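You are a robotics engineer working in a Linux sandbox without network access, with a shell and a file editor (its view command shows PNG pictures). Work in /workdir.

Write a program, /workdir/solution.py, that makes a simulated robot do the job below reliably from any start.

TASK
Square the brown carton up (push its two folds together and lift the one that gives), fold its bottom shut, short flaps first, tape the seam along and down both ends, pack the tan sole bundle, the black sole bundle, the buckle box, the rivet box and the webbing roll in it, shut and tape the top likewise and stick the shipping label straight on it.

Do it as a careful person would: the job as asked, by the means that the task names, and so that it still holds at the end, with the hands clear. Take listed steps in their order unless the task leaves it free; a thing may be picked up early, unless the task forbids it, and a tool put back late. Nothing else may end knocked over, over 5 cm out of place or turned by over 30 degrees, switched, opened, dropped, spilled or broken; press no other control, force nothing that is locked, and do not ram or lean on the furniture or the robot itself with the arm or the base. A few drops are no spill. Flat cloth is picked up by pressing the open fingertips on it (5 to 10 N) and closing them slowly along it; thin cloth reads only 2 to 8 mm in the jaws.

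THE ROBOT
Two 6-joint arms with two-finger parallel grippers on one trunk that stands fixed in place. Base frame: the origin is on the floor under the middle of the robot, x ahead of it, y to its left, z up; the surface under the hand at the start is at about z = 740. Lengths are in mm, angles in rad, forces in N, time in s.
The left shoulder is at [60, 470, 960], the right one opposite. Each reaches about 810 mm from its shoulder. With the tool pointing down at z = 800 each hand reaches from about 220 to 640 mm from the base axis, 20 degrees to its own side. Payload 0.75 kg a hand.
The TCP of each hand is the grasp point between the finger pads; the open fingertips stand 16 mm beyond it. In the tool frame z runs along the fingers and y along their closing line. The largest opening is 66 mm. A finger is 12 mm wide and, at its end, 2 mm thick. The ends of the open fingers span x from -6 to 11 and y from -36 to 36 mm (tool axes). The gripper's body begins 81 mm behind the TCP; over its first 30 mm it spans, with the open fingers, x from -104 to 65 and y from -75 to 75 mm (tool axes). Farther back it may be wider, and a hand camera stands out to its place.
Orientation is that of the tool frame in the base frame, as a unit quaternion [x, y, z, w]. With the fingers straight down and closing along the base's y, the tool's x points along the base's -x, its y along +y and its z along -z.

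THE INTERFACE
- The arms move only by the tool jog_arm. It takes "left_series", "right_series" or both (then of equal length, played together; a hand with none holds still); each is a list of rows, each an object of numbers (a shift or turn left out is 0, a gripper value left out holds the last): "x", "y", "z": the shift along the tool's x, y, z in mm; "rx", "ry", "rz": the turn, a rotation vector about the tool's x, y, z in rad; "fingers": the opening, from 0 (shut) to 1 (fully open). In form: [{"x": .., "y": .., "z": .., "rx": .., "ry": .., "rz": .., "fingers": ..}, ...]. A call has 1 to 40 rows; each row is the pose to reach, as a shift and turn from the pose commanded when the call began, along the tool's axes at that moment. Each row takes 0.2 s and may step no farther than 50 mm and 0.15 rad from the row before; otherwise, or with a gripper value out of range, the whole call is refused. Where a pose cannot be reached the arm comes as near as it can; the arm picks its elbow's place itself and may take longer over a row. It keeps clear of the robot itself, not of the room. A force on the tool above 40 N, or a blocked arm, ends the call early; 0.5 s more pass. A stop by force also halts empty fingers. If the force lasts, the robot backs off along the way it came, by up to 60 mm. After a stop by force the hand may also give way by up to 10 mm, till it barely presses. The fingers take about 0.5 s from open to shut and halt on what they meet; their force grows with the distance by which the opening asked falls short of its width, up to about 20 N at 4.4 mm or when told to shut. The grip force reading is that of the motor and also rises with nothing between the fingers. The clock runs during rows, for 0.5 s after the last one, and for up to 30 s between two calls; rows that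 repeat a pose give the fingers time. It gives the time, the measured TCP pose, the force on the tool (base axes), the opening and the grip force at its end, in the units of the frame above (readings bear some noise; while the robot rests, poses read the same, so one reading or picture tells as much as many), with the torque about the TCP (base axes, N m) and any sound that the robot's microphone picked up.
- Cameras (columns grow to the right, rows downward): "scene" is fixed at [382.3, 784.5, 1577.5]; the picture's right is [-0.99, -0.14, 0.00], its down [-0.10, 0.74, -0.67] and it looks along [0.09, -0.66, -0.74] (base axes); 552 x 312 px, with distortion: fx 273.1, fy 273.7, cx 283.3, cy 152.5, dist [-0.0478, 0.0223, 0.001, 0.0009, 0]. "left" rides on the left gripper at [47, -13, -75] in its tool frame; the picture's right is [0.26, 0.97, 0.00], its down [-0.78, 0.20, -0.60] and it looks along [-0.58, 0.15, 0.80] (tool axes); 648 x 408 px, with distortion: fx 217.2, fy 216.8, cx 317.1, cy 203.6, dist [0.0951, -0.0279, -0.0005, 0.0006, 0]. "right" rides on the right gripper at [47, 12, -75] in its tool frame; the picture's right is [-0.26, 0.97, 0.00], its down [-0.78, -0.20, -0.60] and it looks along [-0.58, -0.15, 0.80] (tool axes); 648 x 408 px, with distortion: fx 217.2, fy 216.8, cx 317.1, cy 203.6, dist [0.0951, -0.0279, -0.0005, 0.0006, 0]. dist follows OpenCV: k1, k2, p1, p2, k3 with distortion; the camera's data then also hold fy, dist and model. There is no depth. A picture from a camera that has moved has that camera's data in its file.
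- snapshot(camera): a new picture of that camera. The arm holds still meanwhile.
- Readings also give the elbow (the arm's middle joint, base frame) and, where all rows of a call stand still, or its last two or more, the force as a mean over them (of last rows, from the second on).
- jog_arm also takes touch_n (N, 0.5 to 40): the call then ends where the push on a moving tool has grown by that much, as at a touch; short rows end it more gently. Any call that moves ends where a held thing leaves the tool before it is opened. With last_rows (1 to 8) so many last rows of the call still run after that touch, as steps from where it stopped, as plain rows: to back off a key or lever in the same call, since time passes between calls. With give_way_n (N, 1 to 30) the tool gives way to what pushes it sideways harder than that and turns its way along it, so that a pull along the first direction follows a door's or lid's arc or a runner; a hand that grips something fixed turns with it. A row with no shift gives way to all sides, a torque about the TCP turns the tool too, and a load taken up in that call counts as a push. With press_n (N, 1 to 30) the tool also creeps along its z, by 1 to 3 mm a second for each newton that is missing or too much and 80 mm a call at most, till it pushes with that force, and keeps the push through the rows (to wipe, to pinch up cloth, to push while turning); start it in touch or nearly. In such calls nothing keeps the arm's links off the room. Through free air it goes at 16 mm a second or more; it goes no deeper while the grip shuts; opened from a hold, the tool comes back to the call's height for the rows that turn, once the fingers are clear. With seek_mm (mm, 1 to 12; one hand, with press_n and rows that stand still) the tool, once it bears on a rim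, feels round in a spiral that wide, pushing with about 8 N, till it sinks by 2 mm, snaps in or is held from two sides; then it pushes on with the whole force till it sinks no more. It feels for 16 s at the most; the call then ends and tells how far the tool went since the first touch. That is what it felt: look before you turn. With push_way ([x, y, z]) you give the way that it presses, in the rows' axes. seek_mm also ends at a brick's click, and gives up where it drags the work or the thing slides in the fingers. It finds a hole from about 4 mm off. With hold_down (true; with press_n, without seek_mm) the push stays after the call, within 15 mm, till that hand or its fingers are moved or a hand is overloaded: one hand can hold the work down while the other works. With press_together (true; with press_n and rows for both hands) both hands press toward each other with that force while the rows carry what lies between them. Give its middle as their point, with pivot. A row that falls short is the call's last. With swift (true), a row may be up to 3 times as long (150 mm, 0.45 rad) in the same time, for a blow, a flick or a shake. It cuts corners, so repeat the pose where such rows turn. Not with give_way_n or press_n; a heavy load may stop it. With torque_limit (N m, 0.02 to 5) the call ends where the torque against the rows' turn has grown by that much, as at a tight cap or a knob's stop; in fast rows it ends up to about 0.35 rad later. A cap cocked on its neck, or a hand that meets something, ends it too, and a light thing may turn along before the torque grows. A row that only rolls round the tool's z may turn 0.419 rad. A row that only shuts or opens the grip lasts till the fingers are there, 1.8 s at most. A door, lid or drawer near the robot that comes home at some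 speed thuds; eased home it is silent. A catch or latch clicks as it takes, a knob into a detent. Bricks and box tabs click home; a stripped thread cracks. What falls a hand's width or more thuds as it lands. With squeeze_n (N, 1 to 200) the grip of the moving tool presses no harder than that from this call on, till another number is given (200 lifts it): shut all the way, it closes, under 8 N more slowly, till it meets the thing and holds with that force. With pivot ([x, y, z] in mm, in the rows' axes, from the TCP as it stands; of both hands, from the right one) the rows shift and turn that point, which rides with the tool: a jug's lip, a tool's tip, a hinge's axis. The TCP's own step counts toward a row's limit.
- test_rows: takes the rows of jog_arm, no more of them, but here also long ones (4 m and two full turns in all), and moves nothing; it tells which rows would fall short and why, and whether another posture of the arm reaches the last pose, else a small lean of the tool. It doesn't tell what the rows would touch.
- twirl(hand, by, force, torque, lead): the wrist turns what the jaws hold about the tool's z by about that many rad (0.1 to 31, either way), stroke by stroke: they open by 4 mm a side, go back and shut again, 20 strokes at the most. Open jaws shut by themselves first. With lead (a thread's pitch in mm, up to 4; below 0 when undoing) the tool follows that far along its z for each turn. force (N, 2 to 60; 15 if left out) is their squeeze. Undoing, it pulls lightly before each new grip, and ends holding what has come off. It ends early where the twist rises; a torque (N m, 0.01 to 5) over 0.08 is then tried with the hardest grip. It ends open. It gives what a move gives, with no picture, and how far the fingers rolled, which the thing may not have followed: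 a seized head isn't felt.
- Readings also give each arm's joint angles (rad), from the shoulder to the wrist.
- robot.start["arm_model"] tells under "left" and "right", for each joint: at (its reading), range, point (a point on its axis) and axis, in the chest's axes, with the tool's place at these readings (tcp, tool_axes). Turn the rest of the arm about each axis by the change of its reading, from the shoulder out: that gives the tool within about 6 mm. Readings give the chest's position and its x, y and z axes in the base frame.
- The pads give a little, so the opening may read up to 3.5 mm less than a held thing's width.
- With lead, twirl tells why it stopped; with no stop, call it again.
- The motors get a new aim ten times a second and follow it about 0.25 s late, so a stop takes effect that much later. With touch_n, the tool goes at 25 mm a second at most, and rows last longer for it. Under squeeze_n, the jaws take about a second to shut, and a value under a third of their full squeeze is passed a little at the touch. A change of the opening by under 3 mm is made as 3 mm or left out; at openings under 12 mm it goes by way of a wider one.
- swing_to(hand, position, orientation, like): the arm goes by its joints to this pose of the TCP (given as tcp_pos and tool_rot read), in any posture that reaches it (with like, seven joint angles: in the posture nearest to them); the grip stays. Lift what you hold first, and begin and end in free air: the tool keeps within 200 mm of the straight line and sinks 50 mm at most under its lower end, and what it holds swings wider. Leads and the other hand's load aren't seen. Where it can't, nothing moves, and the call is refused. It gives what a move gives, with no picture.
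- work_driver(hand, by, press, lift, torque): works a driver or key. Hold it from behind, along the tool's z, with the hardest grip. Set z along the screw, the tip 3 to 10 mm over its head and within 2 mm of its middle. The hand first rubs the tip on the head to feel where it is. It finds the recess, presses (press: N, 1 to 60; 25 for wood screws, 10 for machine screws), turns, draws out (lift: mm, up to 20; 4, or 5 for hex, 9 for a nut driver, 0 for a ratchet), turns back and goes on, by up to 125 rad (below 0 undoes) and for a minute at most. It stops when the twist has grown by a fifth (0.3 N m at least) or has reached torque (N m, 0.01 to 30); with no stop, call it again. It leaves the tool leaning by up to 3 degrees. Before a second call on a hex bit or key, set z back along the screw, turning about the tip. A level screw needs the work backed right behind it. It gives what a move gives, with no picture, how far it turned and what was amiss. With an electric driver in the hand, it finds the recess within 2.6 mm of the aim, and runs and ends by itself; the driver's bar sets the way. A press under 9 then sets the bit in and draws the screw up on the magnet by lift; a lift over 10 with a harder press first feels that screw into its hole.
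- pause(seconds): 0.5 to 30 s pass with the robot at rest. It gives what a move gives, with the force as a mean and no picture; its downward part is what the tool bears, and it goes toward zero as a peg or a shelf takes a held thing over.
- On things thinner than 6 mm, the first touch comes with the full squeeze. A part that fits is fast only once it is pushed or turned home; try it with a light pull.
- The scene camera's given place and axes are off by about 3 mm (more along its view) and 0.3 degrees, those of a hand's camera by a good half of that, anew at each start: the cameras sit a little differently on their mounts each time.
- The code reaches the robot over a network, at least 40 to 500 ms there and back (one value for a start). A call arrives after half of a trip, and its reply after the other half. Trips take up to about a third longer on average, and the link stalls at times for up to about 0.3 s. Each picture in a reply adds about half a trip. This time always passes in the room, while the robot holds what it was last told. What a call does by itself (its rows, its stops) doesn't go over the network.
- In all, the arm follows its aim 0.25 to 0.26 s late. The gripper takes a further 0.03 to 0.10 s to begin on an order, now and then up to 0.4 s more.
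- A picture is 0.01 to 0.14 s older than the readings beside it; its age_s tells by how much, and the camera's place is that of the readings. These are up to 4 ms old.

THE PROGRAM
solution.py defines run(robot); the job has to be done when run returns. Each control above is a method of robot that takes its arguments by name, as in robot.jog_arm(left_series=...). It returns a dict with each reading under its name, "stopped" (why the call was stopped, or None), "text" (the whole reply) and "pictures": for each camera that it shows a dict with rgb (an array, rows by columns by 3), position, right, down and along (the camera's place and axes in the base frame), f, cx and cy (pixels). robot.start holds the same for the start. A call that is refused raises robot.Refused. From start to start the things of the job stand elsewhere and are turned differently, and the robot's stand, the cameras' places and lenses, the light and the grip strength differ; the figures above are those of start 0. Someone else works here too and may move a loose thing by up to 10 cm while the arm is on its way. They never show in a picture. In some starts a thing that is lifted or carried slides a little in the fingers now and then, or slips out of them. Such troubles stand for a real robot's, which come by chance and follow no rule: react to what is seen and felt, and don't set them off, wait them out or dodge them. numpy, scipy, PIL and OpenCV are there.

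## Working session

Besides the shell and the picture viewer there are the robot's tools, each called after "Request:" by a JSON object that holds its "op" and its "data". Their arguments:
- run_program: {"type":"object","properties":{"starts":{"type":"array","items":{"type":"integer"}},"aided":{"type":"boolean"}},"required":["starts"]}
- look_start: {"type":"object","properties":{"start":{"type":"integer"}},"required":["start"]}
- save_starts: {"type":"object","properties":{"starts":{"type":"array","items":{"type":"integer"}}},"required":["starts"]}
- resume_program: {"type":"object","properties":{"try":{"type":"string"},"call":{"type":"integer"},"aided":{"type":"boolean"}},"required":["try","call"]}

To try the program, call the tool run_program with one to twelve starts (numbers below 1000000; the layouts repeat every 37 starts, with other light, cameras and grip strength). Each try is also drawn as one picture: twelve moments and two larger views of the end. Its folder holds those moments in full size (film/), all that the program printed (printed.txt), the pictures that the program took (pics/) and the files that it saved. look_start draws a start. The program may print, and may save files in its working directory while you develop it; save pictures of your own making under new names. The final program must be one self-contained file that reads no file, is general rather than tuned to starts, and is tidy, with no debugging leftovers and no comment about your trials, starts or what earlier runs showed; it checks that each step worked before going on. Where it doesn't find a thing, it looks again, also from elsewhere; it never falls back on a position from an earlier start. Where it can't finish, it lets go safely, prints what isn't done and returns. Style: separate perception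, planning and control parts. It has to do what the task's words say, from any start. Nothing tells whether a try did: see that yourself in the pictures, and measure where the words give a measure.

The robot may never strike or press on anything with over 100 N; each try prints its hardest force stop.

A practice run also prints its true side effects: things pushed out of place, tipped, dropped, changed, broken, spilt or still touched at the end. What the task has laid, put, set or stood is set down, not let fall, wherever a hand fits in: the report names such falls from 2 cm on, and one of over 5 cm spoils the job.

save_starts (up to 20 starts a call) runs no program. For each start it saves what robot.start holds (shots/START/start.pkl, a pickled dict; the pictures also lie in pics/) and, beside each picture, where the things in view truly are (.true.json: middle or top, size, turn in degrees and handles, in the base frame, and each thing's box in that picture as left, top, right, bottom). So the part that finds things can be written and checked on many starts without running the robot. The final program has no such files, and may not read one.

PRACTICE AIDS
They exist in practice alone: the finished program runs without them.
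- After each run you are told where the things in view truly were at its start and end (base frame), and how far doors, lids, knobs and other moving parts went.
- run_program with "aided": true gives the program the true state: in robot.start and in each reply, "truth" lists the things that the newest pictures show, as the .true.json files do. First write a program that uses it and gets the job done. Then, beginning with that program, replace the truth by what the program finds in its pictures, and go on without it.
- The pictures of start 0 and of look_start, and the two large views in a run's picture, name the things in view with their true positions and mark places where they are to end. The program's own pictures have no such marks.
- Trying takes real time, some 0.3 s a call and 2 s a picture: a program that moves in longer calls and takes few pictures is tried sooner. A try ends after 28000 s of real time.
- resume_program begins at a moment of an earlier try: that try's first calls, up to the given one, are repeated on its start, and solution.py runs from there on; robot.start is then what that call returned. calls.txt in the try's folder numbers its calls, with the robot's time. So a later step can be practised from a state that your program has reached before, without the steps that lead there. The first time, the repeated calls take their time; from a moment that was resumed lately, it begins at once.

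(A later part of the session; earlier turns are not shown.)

Request:
{"op": "run_program", "data": {"starts": [300,303,306,309,312,315,318,321,324,327,330,314]}}

```text
start 300: the program ran to its end; ended at 1475 s after 716 calls; force stops 0; side effects: none; picture: runs/091_start300/film.png
truly, at the start (base frame, mm): brown carton middle [495.0, 101.0, 742.0], turned -88.0 degrees; tan sole bundle middle [456.0, -230.0, 768.0], turned -85.0 degrees; brown carton inside top [450.0, 99.0, 823.0], turned -88.0 degrees; black sole bundle middle [459.0, -320.0, 768.0], turned -85.0 degrees; buckle box middle [611.0, -216.0, 767.0], turned -92.0 degrees; rivet box middle [614.0, -294.0, 765.0], turned -92.0 degrees; webbing roll middle [602.0, -378.0, 761.0], turned -88.0 degrees; shipping label middle [571.0, 454.0, 824.0], turned -92.0 degrees; brown carton left bottom flap middle [406.0, 128.0, 748.0], turned to 0.0 degrees (shut 90.0, open 0.0); brown carton front bottom flap middle [403.0, 97.0, 742.0], turned to 0.0 degrees (shut 90.0, open 0.0); brown carton left wall middle [493.0, 131.0, 748.0], turned to 2.0 degrees (shut 90.0, open 0.0); brown carton back bottom flap middle [409.0, -62.0, 751.0], turned to 0.0 degrees (shut 90.0, open 0.0); red tape gun middle [494.0, 308.0, 778.0], turned -2.0 degrees; brown carton back wall middle [501.0, -59.0, 751.0], turned to 178.0 degrees (shut 90.0, open 0.0); brown carton left top flap middle [581.0, 134.0, 748.0], turned to 0.0 degrees (shut 90.0, open 0.0); brown carton front top flap middle [586.0, 104.0, 742.0], turned to 0.0 degrees (shut 90.0, open 0.0)
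truly, at the end (base frame, mm): brown carton middle [443.0, -68.0, 792.0], turned -119.0 degrees; shipping label middle [334.0, -13.0, 845.0], turned -29.0 degrees; red tape gun middle [499.0, 310.0, 778.0], turned -2.0 degrees; brown carton right top flap middle [337.0, -91.0, 839.0], turned to 90.0 degrees (shut 90.0, open 0.0); tape and label board middle [504.0, 382.0, 744.0], turned -92.0 degrees; brown carton right wall middle [317.0, -126.0, 792.0], turned to 89.9 degrees (shut 90.0, open 0.0); sample board middle [524.0, -303.0, 744.0], turned -88.0 degrees; label feeder middle [598.0, 453.0, 786.0], turned -92.0 degrees; brown carton front top flap middle [407.0, -48.0, 843.0], turned to 90.3 degrees (shut 90.0, open 0.0); brown carton left top flap middle [406.0, 34.0, 839.0], turned to 90.0 degrees (shut 90.0, open 0.0); brown carton left wall middle [425.0, 70.0, 792.0], turned to 89.9 degrees (shut 90.0, open 0.0); brown carton back top flap middle [335.0, -8.0, 843.0], turned to 90.2 degrees (shut 90.0, open 0.0)
truly, parts that move: brown carton left bottom flap turns from 90 (shut) to 0 (open) degrees: 0 at the start, 0 to 131.9 on the way, 89.8 at the end; brown carton front bottom flap turns from 90 (shut) to 0 (open) degrees: 0 at the start, -0.6 to 90.3 on the way, 90 at the end; brown carton left wall turns from 90 (shut) to 0 (open) degrees: 2 at the start, 2 to 135 on the way, 89.9 at the end; brown carton back bottom flap turns from 90 (shut) to 0 (open) degrees: 0 at the start, -7 to 90.3 on the way, 90 at the end; brown carton back wall turns from 90 (shut) to 0 (open) degrees: 178 at the start, 45 to 178 on the way, 90.1 at the end; brown carton left top flap turns from 90 (shut) to 0 (open) degrees: 0 at the start, 0 to 136 on the way,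 90 at the end; brown carton front top flap turns from 90 (shut) to 0 (open) degrees: 0 at the start, -77.6 to 90.3 on the way, 90.3 at the end; brown carton right bottom flap turns from 90 (shut) to 0 (open) degrees: -0 at the start, -0.1 to 136.3 on the way, 89.7 at the end

start 303: the program ran to its end; ended at 1527 s after 742 calls; force stops 0; side effects: none; picture: runs/091_start303/film.png
truly, at the start (base frame, mm): brown carton middle [413.0, 151.0, 742.0], turned -92.0 degrees; tan sole bundle middle [364.0, -173.0, 768.0], turned -88.0 degrees; brown carton inside top [368.0, 152.0, 823.0], turned -92.0 degrees; black sole bundle middle [363.0, -263.0, 768.0], turned -88.0 degrees; buckle box middle [519.0, -167.0, 767.0], turned -95.0 degrees; rivet box middle [519.0, -245.0, 765.0], turned -95.0 degrees; webbing roll middle [503.0, -328.0, 761.0], turned -91.0 degrees; shipping label middle [525.0, 510.0, 824.0], turned -90.0 degrees; brown carton back bottom flap middle [317.0, -6.0, 751.0], turned to 0.0 degrees (shut 90.0, open 0.0); brown carton back wall middle [408.0, -9.0, 751.0], turned to 178.0 degrees (shut 90.0, open 0.0); brown carton left bottom flap middle [326.0, 183.0, 748.0], turned to 0.0 degrees (shut 90.0, open 0.0); brown carton front bottom flap middle [322.0, 153.0, 742.0], turned to 0.0 degrees (shut 90.0, open 0.0); brown carton left wall middle [414.0, 181.0, 748.0], turned to 2.0 degrees (shut 90.0, open 0.0); brown carton back top flap middle [500.0, -12.0, 751.0], turned to 0.0 degrees (shut 90.0, open 0.0); sample board middle [428.0, -249.0, 744.0], turned -91.0 degrees; brown carton left top flap middle [501.0, 178.0, 748.0], turned to 0.0 degrees (shut 90.0, open 0.0)
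truly, at the end (base frame, mm): brown carton middle [449.0, -25.0, 792.0], turned -116.0 degrees; shipping label middle [336.0, 24.0, 845.0], turned -26.0 degrees; red tape gun middle [458.0, 370.0, 778.0], turned 2.0 degrees; tape and label board middle [460.0, 435.0, 744.0], turned -90.0 degrees; sample board middle [429.0, -249.0, 744.0], turned -91.0 degrees; label feeder middle [551.0, 510.0, 786.0], turned -90.0 degrees; brown carton left top flap middle [407.0, 72.0, 839.0], turned to 90.0 degrees (shut 90.0, open 0.0); brown carton left wall middle [424.0, 109.0, 792.0], turned to 88.1 degrees (shut 90.0, open 0.0); brown carton right top flap middle [342.0, -55.0, 839.0], turned to 90.0 degrees (shut 90.0, open 0.0); brown carton right wall middle [326.0, -92.0, 792.0], turned to 88.1 degrees (shut 90.0, open 0.0); brown carton back top flap middle [337.0, 24.0, 843.0], turned to 90.2 degrees (shut 90.0, open 0.0); brown carton back wall middle [300.0, 42.0, 792.0], turned to 91.9 degrees (shut 90.0, open 0.0); brown carton front top flap middle [413.0, -7.0, 843.0], turned to 90.3 degrees (shut 90.0, open 0.0)
truly, parts that move: brown carton back bottom flap turns from 90 (shut) to 0 (open) degrees: 0 at the start, -5.8 to 90.3 on the way, 90 at the end; brown carton back wall turns from 90 (shut) to 0 (open) degrees: 178 at the start, 45 to 178 on the way, 91.9 at the end; brown carton left bottom flap turns from 90 (shut) to 0 (open) degrees: 0 at the start, 0 to 138.3 on the way, 89.7 at the end; brown carton front bottom flap turns from 90 (shut) to 0 (open) degrees: 0 at the start, -1.4 to 90.3 on the way, 90 at the end; brown carton left wall turns from 90 (shut) to 0 (open) degrees: 2 at the start, 2 to 135 on the way, 88.1 at the end; brown carton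 back top flap turns from 90 (shut) to 0 (open) degrees: 0 at the start, -77.1 to 90.3 on the way, 90.2 at the end; brown carton left top flap turns from 90 (shut) to 0 (open) degrees: 0 at the start, 0 to 135.5 on the way, 90 at the end; brown carton front top flap turns from 90 (shut) to 0 (open) degrees: 0 at the start, -77.7 to 90.3 on the way, 90.3 at the end

start 306: the program ran to its end; ended at 1281 s after 705 calls; force stops 0; side effects: none; picture: runs/091_start306/film.png
truly, at the start (base frame, mm): tan sole bundle middle [428.0, -230.0, 768.0], turned -96.0 degrees; brown carton inside top [373.0, 99.0, 823.0], turned -87.0 degrees; black sole bundle middle [414.0, -319.0, 768.0], turned -96.0 degrees; buckle box middle [582.0, -246.0, 767.0], turned -103.0 degrees; rivet box middle [570.0, -323.0, 765.0], turned -103.0 degrees; webbing roll middle [543.0, -403.0, 761.0], turned -99.0 degrees; shipping label middle [516.0, 463.0, 824.0], turned -87.0 degrees; brown carton left bottom flap middle [329.0, 126.0, 748.0], turned to 0.0 degrees (shut 90.0, open 0.0); brown carton right bottom flap middle [340.0, -94.0, 745.0], turned to -0.0 degrees (shut 90.0, open 0.0); brown carton front bottom flap middle [326.0, 96.0, 742.0], turned to 0.0 degrees (shut 90.0, open 0.0); sample board middle [480.0, -314.0, 744.0], turned -99.0 degrees; brown carton back wall middle [426.0, -59.0, 751.0], turned to 178.0 degrees (shut 90.0, open 0.0); brown carton back bottom flap middle [335.0, -64.0, 751.0], turned to 0.0 degrees (shut 90.0, open 0.0); brown carton left wall middle [416.0, 131.0, 748.0], turned to 2.0 degrees (shut 90.0, open 0.0); brown carton back top flap middle [517.0, -54.0, 751.0], turned to 0.0 degrees (shut 90.0, open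 0.0); brown carton left top flap middle [503.0, 136.0, 748.0], turned to 0.0 degrees (shut 90.0, open 0.0)
truly, at the end (base frame, mm): brown carton middle [449.0, -68.0, 792.0], turned -124.0 degrees; shipping label middle [345.0, -3.0, 845.0], turned -34.0 degrees; red tape gun middle [457.0, 316.0, 778.0], turned 4.0 degrees; tape and label board middle [456.0, 384.0, 744.0], turned -87.0 degrees; sample board middle [480.0, -315.0, 744.0], turned -99.0 degrees; label feeder middle [543.0, 464.0, 786.0], turned -87.0 degrees; brown carton right top flap middle [340.0, -82.0, 839.0], turned to 90.0 degrees (shut 90.0, open 0.0); brown carton right wall middle [318.0, -116.0, 792.0], turned to 89.0 degrees (shut 90.0, open 0.0); brown carton front top flap middle [415.0, -45.0, 843.0], turned to 90.3 degrees (shut 90.0, open 0.0); brown carton left top flap middle [421.0, 36.0, 839.0], turned to 90.0 degrees (shut 90.0, open 0.0); brown carton left wall middle [443.0, 70.0, 792.0], turned to 89.0 degrees (shut 90.0, open 0.0); brown carton back top flap middle [345.0, -1.0, 843.0], turned to 90.2 degrees (shut 90.0, open 0.0)
truly, parts that move: brown carton left bottom flap turns from 90 (shut) to 0 (open) degrees: 0 at the start, 0 to 135.9 on the way, 89.7 at the end; brown carton right bottom flap turns from 90 (shut) to 0 (open) degrees: -0 at the start, -0 to 140 on the way, 89.7 at the end; brown carton front bottom flap turns from 90 (shut) to 0 (open) degrees: 0 at the start, -0.8 to 90.3 on the way, 90.1 at the end; brown carton back wall turns from 90 (shut) to 0 (open) degrees: 178 at the start, 45 to 178 on the way, 91 at the end; brown carton back bottom flap turns from 90 (shut) to 0 (open) degrees: 0 at the start, -5.7 to 90.3 on the way, 90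 at the end; brown carton left wall turns from 90 (shut) to 0 (open) degrees: 2 at the start, 2 to 135 on the way, 89 at the end; brown carton back top flap turns from 90 (shut) to 0 (open) degrees: 0 at the start, -79 to 90.3 on the way, 90.2 at the end; brown carton left top flap turns from 90 (shut) to 0 (open) degrees: 0 at the start, 0 to 135.4 on the way, 90 at the end

start 309: the program ran to its end; ended at 1592 s after 810 calls; force stops 0; side effects: none; picture: runs/091_start309/film.png
truly, at the start (base frame, mm): brown carton middle [426.0, 62.0, 742.0], turned -93.0 degrees; tan sole bundle middle [393.0, -294.0, 768.0], turned -79.0 degrees; brown carton inside top [381.0, 64.0, 823.0], turned -93.0 degrees; black sole bundle middle [406.0, -384.0, 768.0], turned -79.0 degrees; buckle box middle [546.0, -266.0, 767.0], turned -86.0 degrees; rivet box middle [556.0, -343.0, 765.0], turned -86.0 degrees; webbing roll middle [553.0, -427.0, 761.0], turned -82.0 degrees; shipping label middle [532.0, 409.0, 824.0], turned -92.0 degrees; brown carton left bottom flap middle [341.0, 97.0, 748.0], turned to 0.0 degrees (shut 90.0, open 0.0); brown carton front bottom flap middle [335.0, 67.0, 742.0], turned to 0.0 degrees (shut 90.0, open 0.0); brown carton left wall middle [428.0, 92.0, 748.0], turned to 2.0 degrees (shut 90.0, open 0.0); brown carton back bottom flap middle [325.0, -92.0, 751.0], turned to 0.0 degrees (shut 90.0, open 0.0); brown carton left top flap middle [515.0, 87.0, 748.0], turned to 0.0 degrees (shut 90.0, open 0.0); brown carton back wall middle [416.0, -98.0, 751.0], turned to 178.0 degrees (shut 90.0, open 0.0); brown carton front top flap middle [517.0, 56.0, 742.0], turned to 0.0 degrees (shut 90.0, open 0.0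); red tape gun middle [455.0, 262.0, 778.0], turned -2.0 degrees
truly, at the end (base frame, mm): brown carton middle [455.0, -66.0, 792.0], turned -128.0 degrees; shipping label middle [358.0, 2.0, 845.0], turned -38.0 degrees; sample board middle [468.0, -360.0, 744.0], turned -82.0 degrees; tape and label board middle [465.0, 336.0, 744.0], turned -92.0 degrees; red tape gun middle [474.0, 259.0, 778.0], turned -2.0 degrees; label feeder middle [558.0, 408.0, 786.0], turned -92.0 degrees; brown carton right top flap middle [346.0, -72.0, 839.0], turned to 90.0 degrees (shut 90.0, open 0.0); brown carton right wall middle [321.0, -104.0, 792.0], turned to 89.5 degrees (shut 90.0, open 0.0); brown carton front top flap middle [423.0, -41.0, 843.0], turned to 90.3 degrees (shut 90.0, open 0.0); brown carton left top flap middle [435.0, 40.0, 839.0], turned to 90.0 degrees (shut 90.0, open 0.0); brown carton left wall middle [460.0, 72.0, 792.0], turned to 89.5 degrees (shut 90.0, open 0.0); brown carton back top flap middle [358.0, 9.0, 843.0], turned to 90.2 degrees (shut 90.0, open 0.0); brown carton back wall middle [326.0, 34.0, 792.0], turned to 90.5 degrees (shut 90.0, open 0.0)
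truly, parts that move: brown carton left bottom flap turns from 90 (shut) to 0 (open) degrees: 0 at the start, 0 to 128.4 on the way, 89.8 at the end; brown carton front bottom flap turns from 90 (shut) to 0 (open) degrees: 0 at the start, -1.2 to 90.3 on the way, 90 at the end; brown carton left wall turns from 90 (shut) to 0 (open) degrees: 2 at the start, 2 to 135 on the way, 89.5 at the end; brown carton back bottom flap turns from 90 (shut) to 0 (open) degrees: 0 at the start, -4.8 to 90.3 on the way, 90 at the end; brown carton left top flap turns from 90 (shut) to 0 (open) degrees: 0 at the start, 0 to 135.5 on the way, 90 at the end; brown carton back wall turns from 90 (shut) to 0 (open) degrees: 178 at the start, 45 to 178 on the way, 90.5 at the end; brown carton front top flap turns from 90 (shut) to 0 (open) degrees: 0 at the start, -71.2 to 90.3 on the way, 90.3 at the end; brown carton right bottom flap turns from 90 (shut) to 0 (open) degrees: -0 at the start, -0 to 138.5 on the way, 89.7 at the end
Trouble: a move was stopped: stopped in row 8 (left hand): the held thing left the tool; the commanded pose is now the measured one
Trouble: a move was stopped: stopped in row 4 (right hand): the held thing left the tool; the commanded pose is now the measured one

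start 312: the program ran to its end; ended at 1481 s after 711 calls; force stops 0; side effects: none; picture: runs/091_start312/film.png
truly, at the start (base frame, mm): tan sole bundle middle [471.0, -191.0, 768.0], turned -80.0 degrees; brown carton inside top [426.0, 141.0, 823.0], turned -82.0 degrees; black sole bundle middle [482.0, -280.0, 768.0], turned -80.0 degrees; buckle box middle [624.0, -163.0, 767.0], turned -87.0 degrees; rivet box middle [634.0, -241.0, 765.0], turned -87.0 degrees; webbing roll middle [629.0, -325.0, 761.0], turned -83.0 degrees; shipping label middle [575.0, 510.0, 824.0], turned -90.0 degrees; brown carton left bottom flap middle [380.0, 164.0, 748.0], turned to 0.0 degrees (shut 90.0, open 0.0); brown carton front bottom flap middle [380.0, 134.0, 742.0], turned to 0.0 degrees (shut 90.0, open 0.0); brown carton left wall middle [466.0, 177.0, 748.0], turned to 2.0 degrees (shut 90.0, open 0.0); red tape gun middle [504.0, 360.0, 778.0], turned 0.0 degrees; brown carton left top flap middle [553.0, 189.0, 748.0], turned to 0.0 degrees (shut 90.0, open 0.0); brown carton front top flap middle [561.0, 160.0, 742.0], turned to 0.0 degrees (shut 90.0, open 0.0); brown carton back bottom flap middle [403.0, -24.0, 751.0], turned to 0.0 degrees (shut 90.0, open 0.0); brown carton back wall middle [493.0, -12.0, 751.0], turned to 178.0 degrees (shut 90.0, open 0.0); tape and label board middle [510.0, 435.0, 744.0], turned -90.0 degrees
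truly, at the end (base frame, mm): brown carton middle [440.0, -68.0, 792.0], turned -124.0 degrees; shipping label middle [336.0, -4.0, 845.0], turned -35.0 degrees; red tape gun middle [514.0, 364.0, 778.0], turned 0.0 degrees; tape and label board middle [510.0, 435.0, 744.0], turned -90.0 degrees; brown carton right top flap middle [331.0, -81.0, 839.0], turned to 90.0 degrees (shut 90.0, open 0.0); brown carton right wall middle [309.0, -115.0, 792.0], turned to 89.0 degrees (shut 90.0, open 0.0); sample board middle [545.0, -257.0, 744.0], turned -83.0 degrees; brown carton front top flap middle [406.0, -45.0, 843.0], turned to 90.3 degrees (shut 90.0, open 0.0); label feeder middle [601.0, 510.0, 786.0], turned -90.0 degrees; brown carton left top flap middle [412.0, 36.0, 839.0], turned to 90.0 degrees (shut 90.0, open 0.0); brown carton left wall middle [435.0, 70.0, 792.0], turned to 89.0 degrees (shut 90.0, open 0.0); brown carton back top flap middle [337.0, -1.0, 843.0], turned to 90.2 degrees (shut 90.0, open 0.0); brown carton back wall middle [303.0, 22.0, 792.0], turned to 91.0 degrees (shut 90.0, open 0.0)
truly, parts that move: brown carton left bottom flap turns from 90 (shut) to 0 (open) degrees: 0 at the start, -0.1 to 137.1 on the way, 89.7 at the end; brown carton front bottom flap turns from 90 (shut) to 0 (open) degrees: 0 at the start, -1.3 to 90.3 on the way, 90 at the end; brown carton left wall turns from 90 (shut) to 0 (open) degrees: 2 at the start, 2 to 135 on the way, 89 at the end; brown carton left top flap turns from 90 (shut) to 0 (open) degrees: 0 at the start, 0 to 135.2 on the way, 90 at the end; brown carton front top flap turns from 90 (shut) to 0 (open) degrees: 0 at the start, -76.5 to 90.3 on the way, 90.3 at the end; brown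 carton back bottom flap turns from 90 (shut) to 0 (open) degrees: 0 at the start, -6.2 to 90.3 on the way, 90 at the end; brown carton back wall turns from 90 (shut) to 0 (open) degrees: 178 at the start, 45 to 178 on the way, 91 at the end; brown carton right bottom flap turns from 90 (shut) to 0 (open) degrees: -0 at the start, -0.1 to 133.3 on the way, 89.7 at the end

start 315: the program ran to its end; ended at 1361 s after 740 calls; force stops 0; side effects: none; picture: runs/091_start315/film.png
truly, at the start (base frame, mm): brown carton middle [370.0, 4.0, 742.0], turned -91.0 degrees; tan sole bundle middle [345.0, -328.0, 768.0], turned -83.0 degrees; brown carton inside top [325.0, 5.0, 823.0], turned -91.0 degrees; black sole bundle middle [351.0, -418.0, 768.0], turned -83.0 degrees; buckle box middle [499.0, -310.0, 767.0], turned -90.0 degrees; rivet box middle [504.0, -388.0, 765.0], turned -90.0 degrees; webbing roll middle [495.0, -472.0, 761.0], turned -86.0 degrees; shipping label middle [485.0, 354.0, 824.0], turned -91.0 degrees; brown carton left bottom flap middle [283.0, 35.0, 748.0], turned to 0.0 degrees (shut 90.0, open 0.0); brown carton front bottom flap middle [279.0, 5.0, 742.0], turned to 0.0 degrees (shut 90.0, open 0.0); brown carton left wall middle [370.0, 34.0, 748.0], turned to 2.0 degrees (shut 90.0, open 0.0); sample board middle [415.0, -399.0, 744.0], turned -86.0 degrees; brown carton left top flap middle [458.0, 33.0, 748.0], turned to 0.0 degrees (shut 90.0, open 0.0); brown carton front top flap middle [461.0, 3.0, 742.0], turned to 0.0 degrees (shut 90.0, open 0.0); brown carton back bottom flap middle [277.0, -155.0, 751.0], turned to 0.0 degrees (shut 90.0, open 0.0); red tape gun middle [411.0, 206.0,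 778.0], turned -1.0 degrees
truly, at the end (base frame, mm): brown carton middle [443.0, -100.0, 792.0], turned -132.0 degrees; shipping label middle [350.0, -24.0, 845.0], turned -42.0 degrees; sample board middle [415.0, -399.0, 744.0], turned -86.0 degrees; label feeder middle [512.0, 354.0, 786.0], turned -91.0 degrees; tape and label board middle [419.0, 281.0, 744.0], turned -91.0 degrees; red tape gun middle [414.0, 209.0, 778.0], turned 0.0 degrees; brown carton right top flap middle [334.0, -98.0, 839.0], turned to 90.0 degrees (shut 90.0, open 0.0); brown carton right wall middle [306.0, -128.0, 792.0], turned to 89.6 degrees (shut 90.0, open 0.0); brown carton front top flap middle [412.0, -73.0, 843.0], turned to 90.3 degrees (shut 90.0, open 0.0); brown carton back top flap middle [351.0, -18.0, 843.0], turned to 90.2 degrees (shut 90.0, open 0.0); brown carton left top flap middle [429.0, 7.0, 839.0], turned to 90.0 degrees (shut 90.0, open 0.0)
truly, parts that move: brown carton left bottom flap turns from 90 (shut) to 0 (open) degrees: 0 at the start, 0 to 133.4 on the way, 89.8 at the end; brown carton front bottom flap turns from 90 (shut) to 0 (open) degrees: 0 at the start, -0.9 to 90.3 on the way, 90 at the end; brown carton left wall turns from 90 (shut) to 0 (open) degrees: 2 at the start, 2 to 135 on the way, 89.6 at the end; brown carton left top flap turns from 90 (shut) to 0 (open) degrees: 0 at the start, 0 to 134.7 on the way, 90 at the end; brown carton front top flap turns from 90 (shut) to 0 (open) degrees: 0 at the start, -75.8 to 90.3 on the way, 90.3 at the end; brown carton back bottom flap turns from 90 (shut) to 0 (open) degrees: 0 at the start, -5.6 to 90.3 on the way, 90 at the end; brown carton right wall turns from 90 (shut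) to 0 (open) degrees: 2 at the start, 2 to 92.3 on the way, 89.6 at the end; brown carton right top flap turns from 90 (shut) to 0 (open) degrees: -0 at the start, -0 to 136 on the way, 90 at the end

start 318: the program ran to its end; ended at 1370 s after 782 calls; force stops 0; side effects: none; picture: runs/091_start318/film.png
truly, at the start (base frame, mm): tan sole bundle middle [381.0, -439.0, 768.0], turned -4.0 degrees; brown carton inside top [439.0, 65.0, 823.0], turned -96.0 degrees; black sole bundle middle [470.0, -449.0, 768.0], turned -4.0 degrees; buckle box middle [391.0, -284.0, 767.0], turned -11.0 degrees; rivet box middle [469.0, -293.0, 765.0], turned -11.0 degrees; webbing roll middle [549.0, -317.0, 761.0], turned -7.0 degrees; shipping label middle [575.0, 410.0, 824.0], turned -90.0 degrees; brown carton left bottom flap middle [400.0, 100.0, 748.0], turned to 0.0 degrees (shut 90.0, open 0.0); brown carton front bottom flap middle [393.0, 70.0, 742.0], turned to 0.0 degrees (shut 90.0, open 0.0); sample board middle [463.0, -383.0, 744.0], turned -7.0 degrees; brown carton left wall middle [487.0, 90.0, 748.0], turned to 2.0 degrees (shut 90.0, open 0.0); brown carton back bottom flap middle [375.0, -89.0, 751.0], turned to 0.0 degrees (shut 90.0, open 0.0); red tape gun middle [504.0, 260.0, 778.0], turned 0.0 degrees; brown carton back wall middle [466.0, -99.0, 751.0], turned to 178.0 degrees (shut 90.0, open 0.0); brown carton left top flap middle [574.0, 81.0, 748.0], turned to 0.0 degrees (shut 90.0, open 0.0); brown carton front top flap middle [574.0, 50.0, 742.0], turned to 0.0 degrees (shut 90.0, open 0.0)
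truly, at the end (base frame, mm): brown carton middle [448.0, -73.0, 792.0], turned -127.0 degrees; shipping label middle [350.0, 0.0, 845.0], turned -37.0 degrees; sample board middle [463.0, -383.0, 744.0], turned -7.0 degrees; tape and label board middle [510.0, 335.0, 744.0], turned -90.0 degrees; brown carton right top flap middle [339.0, -81.0, 839.0], turned to 90.0 degrees (shut 90.0, open 0.0); red tape gun middle [511.0, 254.0, 778.0], turned -1.0 degrees; brown carton right wall middle [315.0, -114.0, 792.0], turned to 89.5 degrees (shut 90.0, open 0.0); label feeder middle [601.0, 410.0, 786.0], turned -90.0 degrees; brown carton front top flap middle [415.0, -48.0, 843.0], turned to 90.3 degrees (shut 90.0, open 0.0); brown carton left top flap middle [425.0, 33.0, 839.0], turned to 90.0 degrees (shut 90.0, open 0.0); brown carton left wall middle [449.0, 66.0, 792.0], turned to 89.5 degrees (shut 90.0, open 0.0); brown carton back top flap middle [349.0, 0.0, 843.0], turned to 90.2 degrees (shut 90.0, open 0.0)
truly, parts that move: brown carton left bottom flap turns from 90 (shut) to 0 (open) degrees: 0 at the start, -0.1 to 133.6 on the way, 89.8 at the end; brown carton front bottom flap turns from 90 (shut) to 0 (open) degrees: 0 at the start, -0.5 to 90.3 on the way, 90.1 at the end; brown carton left wall turns from 90 (shut) to 0 (open) degrees: 2 at the start, 2 to 135 on the way, 89.5 at the end; brown carton back bottom flap turns from 90 (shut) to 0 (open) degrees: 0 at the start, -6.1 to 90.3 on the way, 90 at the end; brown carton back wall turns from 90 (shut) to 0 (open) degrees: 178 at the start, 45 to 178 on the way, 90.5 at the end; brown carton left top flap turns from 90 (shut) to 0 (open) degrees: 0 at the start, 0 to 135.6 on the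 way, 90 at the end; brown carton front top flap turns from 90 (shut) to 0 (open) degrees: 0 at the start, -76.6 to 90.3 on the way, 90.3 at the end; brown carton right wall turns from 90 (shut) to 0 (open) degrees: 2 at the start, 2 to 92.4 on the way, 89.5 at the end
Trouble: a move was stopped: stopped in row 1 (right hand): the held thing left the tool; the commanded pose is now the measured one

start 321: the program ran to its end; ended at 1839 s after 858 calls; force stops 0; side effects: none; picture: runs/091_start321/film.png
truly, at the start (base frame, mm): tan sole bundle middle [393.0, -244.0, 768.0], turned -83.0 degrees; brown carton inside top [383.0, 83.0, 823.0], turned -74.0 degrees; black sole bundle middle [400.0, -334.0, 768.0], turned -83.0 degrees; buckle box middle [547.0, -224.0, 767.0], turned -90.0 degrees; rivet box middle [553.0, -302.0, 765.0], turned -90.0 degrees; webbing roll middle [544.0, -386.0, 761.0], turned -86.0 degrees; shipping label middle [521.0, 457.0, 824.0], turned -91.0 degrees; brown carton left bottom flap middle [334.0, 101.0, 748.0], turned to 0.0 degrees (shut 90.0, open 0.0); brown carton front bottom flap middle [338.0, 71.0, 742.0], turned to 0.0 degrees (shut 90.0, open 0.0); brown carton left wall middle [418.0, 124.0, 748.0], turned to 2.0 degrees (shut 90.0, open 0.0); brown carton left top flap middle [502.0, 148.0, 748.0], turned to 0.0 degrees (shut 90.0, open 0.0); brown carton front top flap middle [514.0, 120.0, 742.0], turned to 0.0 degrees (shut 90.0, open 0.0); red tape gun middle [446.0, 309.0, 778.0], turned -1.0 degrees; brown carton back bottom flap middle [381.0, -83.0, 751.0], turned to 0.0 degrees (shut 90.0, open 0.0); brown carton back wall middle [469.0, -59.0, 751.0], turned to 178.0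 degrees (shut 90.0, open 0.0); brown carton back top flap middle [557.0, -34.0, 751.0], turned to 0.0 degrees (shut 90.0, open 0.0)
truly, at the end (base frame, mm): brown carton middle [447.0, -85.0, 792.0], turned -127.0 degrees; shipping label middle [348.0, -13.0, 845.0], turned -37.0 degrees; red tape gun middle [451.0, 317.0, 778.0], turned 2.0 degrees; tape and label board middle [455.0, 383.0, 744.0], turned -91.0 degrees; sample board middle [463.0, -314.0, 744.0], turned -86.0 degrees; label feeder middle [548.0, 457.0, 786.0], turned -91.0 degrees; brown carton right top flap middle [338.0, -92.0, 839.0], turned to 90.0 degrees (shut 90.0, open 0.0); brown carton right wall middle [314.0, -125.0, 792.0], turned to 89.9 degrees (shut 90.0, open 0.0); brown carton front top flap middle [414.0, -60.0, 843.0], turned to 90.3 degrees (shut 90.0, open 0.0); brown carton left top flap middle [424.0, 21.0, 839.0], turned to 90.0 degrees (shut 90.0, open 0.0); brown carton back top flap middle [349.0, -11.0, 843.0], turned to 90.2 degrees (shut 90.0, open 0.0); brown carton left wall middle [449.0, 54.0, 792.0], turned to 89.9 degrees (shut 90.0, open 0.0)
truly, parts that move: brown carton left bottom flap turns from 90 (shut) to 0 (open) degrees: 0 at the start, 0 to 135.8 on the way, 89.7 at the end; brown carton front bottom flap turns from 90 (shut) to 0 (open) degrees: 0 at the start, -1.1 to 90.3 on the way, 90 at the end; brown carton left wall turns from 90 (shut) to 0 (open) degrees: 2 at the start, 2 to 135 on the way, 89.9 at the end; brown carton left top flap turns from 90 (shut) to 0 (open) degrees: 0 at the start, 0 to 136.3 on the way, 90 at the end; brown carton front top flap turns from 90 (shut) to 0 (open) degrees: 0 at the start, -73.9 to 90.3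 on the way, 90.3 at the end; brown carton back bottom flap turns from 90 (shut) to 0 (open) degrees: 0 at the start, -5.7 to 90.3 on the way, 90 at the end; brown carton back wall turns from 90 (shut) to 0 (open) degrees: 178 at the start, 45 to 178 on the way, 90.1 at the end; brown carton back top flap turns from 90 (shut) to 0 (open) degrees: 0 at the start, -82.3 to 90.3 on the way, 90.2 at the end

start 324: the program ran to its end; ended at 2018 s after 1113 calls; force stops 1, the hardest at 41 N; side effects: none; picture: runs/091_start324/film.png
truly, at the start (base frame, mm): tan sole bundle middle [426.0, -172.0, 768.0], turned -84.0 degrees; brown carton inside top [395.0, 150.0, 823.0], turned -90.0 degrees; black sole bundle middle [431.0, -262.0, 768.0], turned -84.0 degrees; buckle box middle [581.0, -157.0, 767.0], turned -91.0 degrees; rivet box middle [585.0, -234.0, 765.0], turned -91.0 degrees; webbing roll middle [574.0, -318.0, 761.0], turned -87.0 degrees; shipping label middle [517.0, 510.0, 824.0], turned -86.0 degrees; brown carton left bottom flap middle [353.0, 180.0, 748.0], turned to 0.0 degrees (shut 90.0, open 0.0); brown carton front bottom flap middle [349.0, 150.0, 742.0], turned to 0.0 degrees (shut 90.0, open 0.0); brown carton left wall middle [440.0, 180.0, 748.0], turned to 2.0 degrees (shut 90.0, open 0.0); brown carton back bottom flap middle [349.0, -10.0, 751.0], turned to 0.0 degrees (shut 90.0, open 0.0); brown carton back wall middle [440.0, -10.0, 751.0], turned to 178.0 degrees (shut 90.0, open 0.0); brown carton left top flap middle [527.0, 180.0, 748.0], turned to 0.0 degrees (shut 90.0, open 0.0); brown carton front top flap middle [531.0, 150.0, 742.0], turned to 0.0 degrees (shut 90.0, open 0.0); brown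 carton back top flap middle [531.0, -10.0, 751.0], turned to 0.0 degrees (shut 90.0, open 0.0); red tape gun middle [455.0, 356.0, 778.0], turned 4.0 degrees
truly, at the end (base frame, mm): brown carton middle [443.0, -40.0, 792.0], turned -126.0 degrees; shipping label middle [349.0, 26.0, 845.0], turned -36.0 degrees; tape and label board middle [457.0, 431.0, 744.0], turned -86.0 degrees; red tape gun middle [505.0, 358.0, 778.0], turned 6.0 degrees; label feeder middle [543.0, 512.0, 786.0], turned -86.0 degrees; sample board middle [495.0, -245.0, 744.0], turned -87.0 degrees; brown carton left top flap middle [418.0, 62.0, 839.0], turned to 90.0 degrees (shut 90.0, open 0.0); brown carton right top flap middle [333.0, -52.0, 839.0], turned to 90.0 degrees (shut 90.0, open 0.0); brown carton right wall middle [310.0, -86.0, 792.0], turned to 88.1 degrees (shut 90.0, open 0.0); brown carton left wall middle [440.0, 96.0, 792.0], turned to 88.1 degrees (shut 90.0, open 0.0); brown carton back top flap middle [341.0, 27.0, 843.0], turned to 90.2 degrees (shut 90.0, open 0.0); brown carton back wall middle [307.0, 51.0, 792.0], turned to 91.9 degrees (shut 90.0, open 0.0); brown carton front top flap middle [410.0, -17.0, 843.0], turned to 90.3 degrees (shut 90.0, open 0.0)
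truly, parts that move: brown carton left bottom flap turns from 90 (shut) to 0 (open) degrees: 0 at the start, 0 to 134.5 on the way, 89.7 at the end; brown carton front bottom flap turns from 90 (shut) to 0 (open) degrees: 0 at the start, -1.8 to 90.3 on the way, 90 at the end; brown carton left wall turns from 90 (shut) to 0 (open) degrees: 2 at the start, 2 to 135 on the way, 88.1 at the end; brown carton back bottom flap turns from 90 (shut) to 0 (open) degrees: 0 at the start, -6.2 to 90.3 on the way, 90 at the end; brown carton back wall turns from 90 (shut) to 0 (open) degrees: 178 at the start, 45 to 178 on the way, 91.9 at the end; brown carton left top flap turns from 90 (shut) to 0 (open) degrees: 0 at the start, 0 to 134.3 on the way, 90 at the end; brown carton front top flap turns from 90 (shut) to 0 (open) degrees: 0 at the start, -77 to 90.3 on the way, 90.3 at the end; brown carton back top flap turns from 90 (shut) to 0 (open) degrees: 0 at the start, -81.2 to 90.3 on the way, 90.2 at the end
Trouble: a move was stopped: stopped in row 2 (left hand): the force on the tool passed its limit at 41 N (the readings are from after the stop); the commanded pose is now the measured one
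Not done: the tape seems to leave a part of a seam bare

start 327: the program ran to its end; ended at 1274 s after 731 calls; force stops 0; side effects: none; picture: runs/091_start327/film.png
truly, at the start (base frame, mm): brown carton middle [366.0, -30.0, 742.0], turned -89.0 degrees; tan sole bundle middle [357.0, -346.0, 768.0], turned -87.0 degrees; brown carton inside top [322.0, -31.0, 823.0], turned -89.0 degrees; black sole bundle middle [357.0, -436.0, 768.0], turned -87.0 degrees; buckle box middle [512.0, -339.0, 767.0], turned -94.0 degrees; rivet box middle [512.0, -417.0, 765.0], turned -94.0 degrees; webbing roll middle [497.0, -500.0, 761.0], turned -90.0 degrees; shipping label middle [486.0, 360.0, 824.0], turned -88.0 degrees; brown carton left wall middle [366.0, 0.0, 748.0], turned to 2.0 degrees (shut 90.0, open 0.0); brown carton left bottom flap middle [278.0, -2.0, 748.0], turned to 0.0 degrees (shut 90.0, open 0.0); brown carton left top flap middle [453.0, 1.0, 748.0], turned to 0.0 degrees (shut 90.0, open 0.0); brown carton front bottom flap middle [275.0, -32.0, 742.0], turned to 0.0 degrees (shut 90.0, open 0.0); brown carton front top flap middle [458.0, -29.0, 742.0], turned to 0.0 degrees (shut 90.0, open 0.0); red tape gun middle [419.0, 209.0, 778.0], turned 2.0 degrees; brown carton back wall middle [369.0, -190.0, 751.0], turned to 178.0 degrees (shut 90.0, open 0.0); brown carton back bottom flap middle [278.0, -192.0, 751.0], turned to 0.0 degrees (shut 90.0, open 0.0)
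truly, at the end (base frame, mm): brown carton middle [442.0, -97.0, 792.0], turned -129.0 degrees; shipping label middle [347.0, -22.0, 845.0], turned -38.0 degrees; sample board middle [422.0, -422.0, 744.0], turned -90.0 degrees; label feeder middle [512.0, 361.0, 786.0], turned -88.0 degrees; tape and label board middle [424.0, 284.0, 744.0], turned -88.0 degrees; red tape gun middle [427.0, 209.0, 778.0], turned 1.0 degrees; brown carton right top flap middle [333.0, -102.0, 839.0], turned to 90.0 degrees (shut 90.0, open 0.0); brown carton right wall middle [308.0, -133.0, 792.0], turned to 90.0 degrees (shut 90.0, open 0.0); brown carton front top flap middle [410.0, -72.0, 843.0], turned to 90.3 degrees (shut 90.0, open 0.0); brown carton back top flap middle [346.0, -20.0, 843.0], turned to 90.2 degrees (shut 90.0, open 0.0); brown carton left top flap middle [422.0, 10.0, 839.0], turned to 90.0 degrees (shut 90.0, open 0.0)
truly, parts that move: brown carton left wall turns from 90 (shut) to 0 (open) degrees: 2 at the start, 2 to 135 on the way, 90 at the end; brown carton left bottom flap turns from 90 (shut) to 0 (open) degrees: 0 at the start, -0.1 to 135.3 on the way, 89.7 at the end; brown carton left top flap turns from 90 (shut) to 0 (open) degrees: 0 at the start, 0 to 134.5 on the way, 90 at the end; brown carton front bottom flap turns from 90 (shut) to 0 (open) degrees: 0 at the start, -0.9 to 90.3 on the way, 90.1 at the end; brown carton front top flap turns from 90 (shut) to 0 (open) degrees: 0 at the start, -75.4 to 90.3 on the way, 90.3 at the end; brown carton back wall turns from 90 (shut) to 0 (open) degrees: 178 at the start, 45 to 178 on the way, 90 at the end; brown carton back bottom flap turns from 90 (shut) to 0 (open) degrees: 0 at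 the start, -8.3 to 90.3 on the way, 90 at the end; brown carton back top flap turns from 90 (shut) to 0 (open) degrees: 0 at the start, -77.1 to 90.3 on the way, 90.2 at the end

start 330: the program ran to its end; ended at 1409 s after 735 calls; force stops 0; side effects: none; picture: runs/091_start330/film.png
truly, at the start (base frame, mm): tan sole bundle middle [387.0, -279.0, 768.0], turned -87.0 degrees; brown carton inside top [384.0, 49.0, 823.0], turned -91.0 degrees; black sole bundle middle [386.0, -369.0, 768.0], turned -87.0 degrees; buckle box middle [542.0, -272.0, 767.0], turned -94.0 degrees; rivet box middle [541.0, -350.0, 765.0], turned -94.0 degrees; webbing roll middle [526.0, -433.0, 761.0], turned -90.0 degrees; shipping label middle [493.0, 405.0, 824.0], turned -92.0 degrees; brown carton back bottom flap middle [334.0, -111.0, 751.0], turned to 0.0 degrees (shut 90.0, open 0.0); brown carton back wall middle [426.0, -112.0, 751.0], turned to 178.0 degrees (shut 90.0, open 0.0); brown carton left bottom flap middle [342.0, 79.0, 748.0], turned to 0.0 degrees (shut 90.0, open 0.0); brown carton front bottom flap middle [337.0, 49.0, 742.0], turned to 0.0 degrees (shut 90.0, open 0.0); sample board middle [451.0, -354.0, 744.0], turned -90.0 degrees; brown carton back top flap middle [517.0, -114.0, 751.0], turned to 0.0 degrees (shut 90.0, open 0.0); brown carton left wall middle [429.0, 78.0, 748.0], turned to 2.0 degrees (shut 90.0, open 0.0); brown carton left top flap middle [516.0, 76.0, 748.0], turned to 0.0 degrees (shut 90.0, open 0.0); red tape gun middle [417.0, 257.0, 778.0], turned -2.0 degrees
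truly, at the end (base frame, mm): brown carton middle [450.0, -72.0, 792.0], turned -125.0 degrees; shipping label middle [351.0, -4.0, 845.0], turned -35.0 degrees; red tape gun middle [422.0, 259.0, 778.0], turned -1.0 degrees; tape and label board middle [426.0, 332.0, 744.0], turned -92.0 degrees; label feeder middle [519.0, 404.0, 786.0], turned -92.0 degrees; sample board middle [451.0, -354.0, 744.0], turned -90.0 degrees; brown carton right top flap middle [342.0, -83.0, 839.0], turned to 90.0 degrees (shut 90.0, open 0.0); brown carton right wall middle [318.0, -116.0, 792.0], turned to 89.8 degrees (shut 90.0, open 0.0); brown carton front top flap middle [417.0, -49.0, 843.0], turned to 90.3 degrees (shut 90.0, open 0.0); brown carton left top flap middle [424.0, 33.0, 839.0], turned to 90.0 degrees (shut 90.0, open 0.0); brown carton left wall middle [448.0, 66.0, 792.0], turned to 89.8 degrees (shut 90.0, open 0.0); brown carton back top flap middle [349.0, -2.0, 843.0], turned to 90.2 degrees (shut 90.0, open 0.0); brown carton back wall middle [316.0, 22.0, 792.0], turned to 90.2 degrees (shut 90.0, open 0.0)
truly, parts that move: brown carton back bottom flap turns from 90 (shut) to 0 (open) degrees: 0 at the start, -6 to 90.3 on the way, 90 at the end; brown carton back wall turns from 90 (shut) to 0 (open) degrees: 178 at the start, 45 to 178 on the way, 90.2 at the end; brown carton left bottom flap turns from 90 (shut) to 0 (open) degrees: 0 at the start, 0 to 136.2 on the way, 89.8 at the end; brown carton front bottom flap turns from 90 (shut) to 0 (open) degrees: 0 at the start, -0.1 to 90.3 on the way, 90.1 at the end; brown carton back top flap turns from 90 (shut) to 0 (open) degrees: 0 at the start, -81.1 to 90.3 on the way, 90.2 at the end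; brown carton left wall turns from 90 (shut) to 0 (open) degrees: 2 at the start, 2 to 135 on the way, 89.8 at the end; brown carton left top flap turns from 90 (shut) to 0 (open) degrees: 0 at the start, 0 to 135.4 on the way, 90 at the end; brown carton right wall turns from 90 (shut) to 0 (open) degrees: 2 at the start, 2 to 92.2 on the way, 89.8 at the end

start 314: the program ran to its end; ended at 1352 s after 716 calls; force stops 0; side effects: none; picture: runs/091_start314/film.png
truly, at the start (base frame, mm): tan sole bundle middle [514.0, -185.0, 768.0], turned -93.0 degrees; brown carton inside top [461.0, 152.0, 823.0], turned -100.0 degrees; black sole bundle middle [504.0, -275.0, 768.0], turned -93.0 degrees; buckle box middle [669.0, -195.0, 767.0], turned -100.0 degrees; rivet box middle [660.0, -272.0, 765.0], turned -100.0 degrees; webbing roll middle [636.0, -353.0, 761.0], turned -96.0 degrees; shipping label middle [625.0, 510.0, 824.0], turned -90.0 degrees; brown carton left bottom flap middle [424.0, 189.0, 748.0], turned to 0.0 degrees (shut 90.0, open 0.0); brown carton front bottom flap middle [415.0, 160.0, 742.0], turned to 0.0 degrees (shut 90.0, open 0.0); brown carton left wall middle [510.0, 174.0, 748.0], turned to 2.0 degrees (shut 90.0, open 0.0); brown carton back bottom flap middle [387.0, 3.0, 751.0], turned to 0.0 degrees (shut 90.0, open 0.0); brown carton back wall middle [477.0, -13.0, 751.0], turned to 178.0 degrees (shut 90.0, open 0.0); brown carton left top flap middle [596.0, 159.0, 748.0], turned to 0.0 degrees (shut 90.0, open 0.0); brown carton front top flap middle [595.0, 129.0, 742.0], turned to 0.0 degrees (shut 90.0, open 0.0); red tape gun middle [554.0, 360.0, 778.0], turned 0.0 degrees; brown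 carton right wall middle [472.0, -43.0, 745.0], turned to 2.0 degrees (shut 90.0, open 0.0)
truly, at the end (base frame, mm): brown carton middle [477.0, -67.0, 792.0], turned -124.0 degrees; shipping label middle [374.0, -1.0, 845.0], turned -34.0 degrees; brown carton right top flap middle [368.0, -80.0, 839.0], turned to 90.0 degrees (shut 90.0, open 0.0); brown carton right wall middle [346.0, -113.0, 792.0], turned to 89.5 degrees (shut 90.0, open 0.0); red tape gun middle [561.0, 365.0, 778.0], turned 0.0 degrees; tape and label board middle [560.0, 435.0, 744.0], turned -90.0 degrees; sample board middle [568.0, -273.0, 744.0], turned -95.0 degrees; brown carton front top flap middle [443.0, -44.0, 843.0], turned to 90.3 degrees (shut 90.0, open 0.0); brown carton left top flap middle [449.0, 38.0, 839.0], turned to 90.0 degrees (shut 90.0, open 0.0); brown carton left wall middle [472.0, 71.0, 792.0], turned to 89.5 degrees (shut 90.0, open 0.0); brown carton back top flap middle [374.0, 2.0, 843.0], turned to 90.2 degrees (shut 90.0, open 0.0)
truly, parts that move: brown carton left bottom flap turns from 90 (shut) to 0 (open) degrees: 0 at the start, 0 to 135.3 on the way, 89.7 at the end; brown carton front bottom flap turns from 90 (shut) to 0 (open) degrees: 0 at the start, -0.8 to 90.3 on the way, 90 at the end; brown carton left wall turns from 90 (shut) to 0 (open) degrees: 2 at the start, 2 to 135 on the way, 89.5 at the end; brown carton back bottom flap turns from 90 (shut) to 0 (open) degrees: 0 at the start, -5.4 to 90.3 on the way, 90 at the end; brown carton back wall turns from 90 (shut) to 0 (open) degrees: 178 at the start, 45 to 178 on the way, 90.5 at the end; brown carton left top flap turns from 90 (shut) to 0 (open) degrees: 0 at the start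, -0.3 to 135.4 on the way, 90 at the end; brown carton front top flap turns from 90 (shut) to 0 (open) degrees: 0 at the start, -72 to 90.3 on the way, 90.3 at the end; brown carton right wall turns from 90 (shut) to 0 (open) degrees: 2 at the start, 2 to 92.2 on the way, 89.5 at the end
```

```bash
cd /workdir && cp -r src keep/src_091 && cp solution.py keep/final_091.py && ls runs/091_start324 runs/091_start324/film | head -40; ls runs/091_start324/pics | wc -l; head -5 runs/091_start324/calls.txt | cut -c1-250; grep -n -i "stop" runs/091_start324/calls.txt | cut -c1-250 | head
```

```text
runs/091_start324:
calls.txt
film
film.png
pics
printed.txt
solution.py

runs/091_start324/film:
00_0s.png
01_148s.png
02_385s.png
03_625s.png
04_977s.png
05_1106s.png
06_1303s.png
07_1442s.png
08_1645s.png
09_1790s.png
10_1939s.png
11_2018s.png
420
1 2.6 s jog_arm
2 2.7 s snapshot
3 2.9 s snapshot
4 3.1 s snapshot
5 6.0 s jog_arm
```

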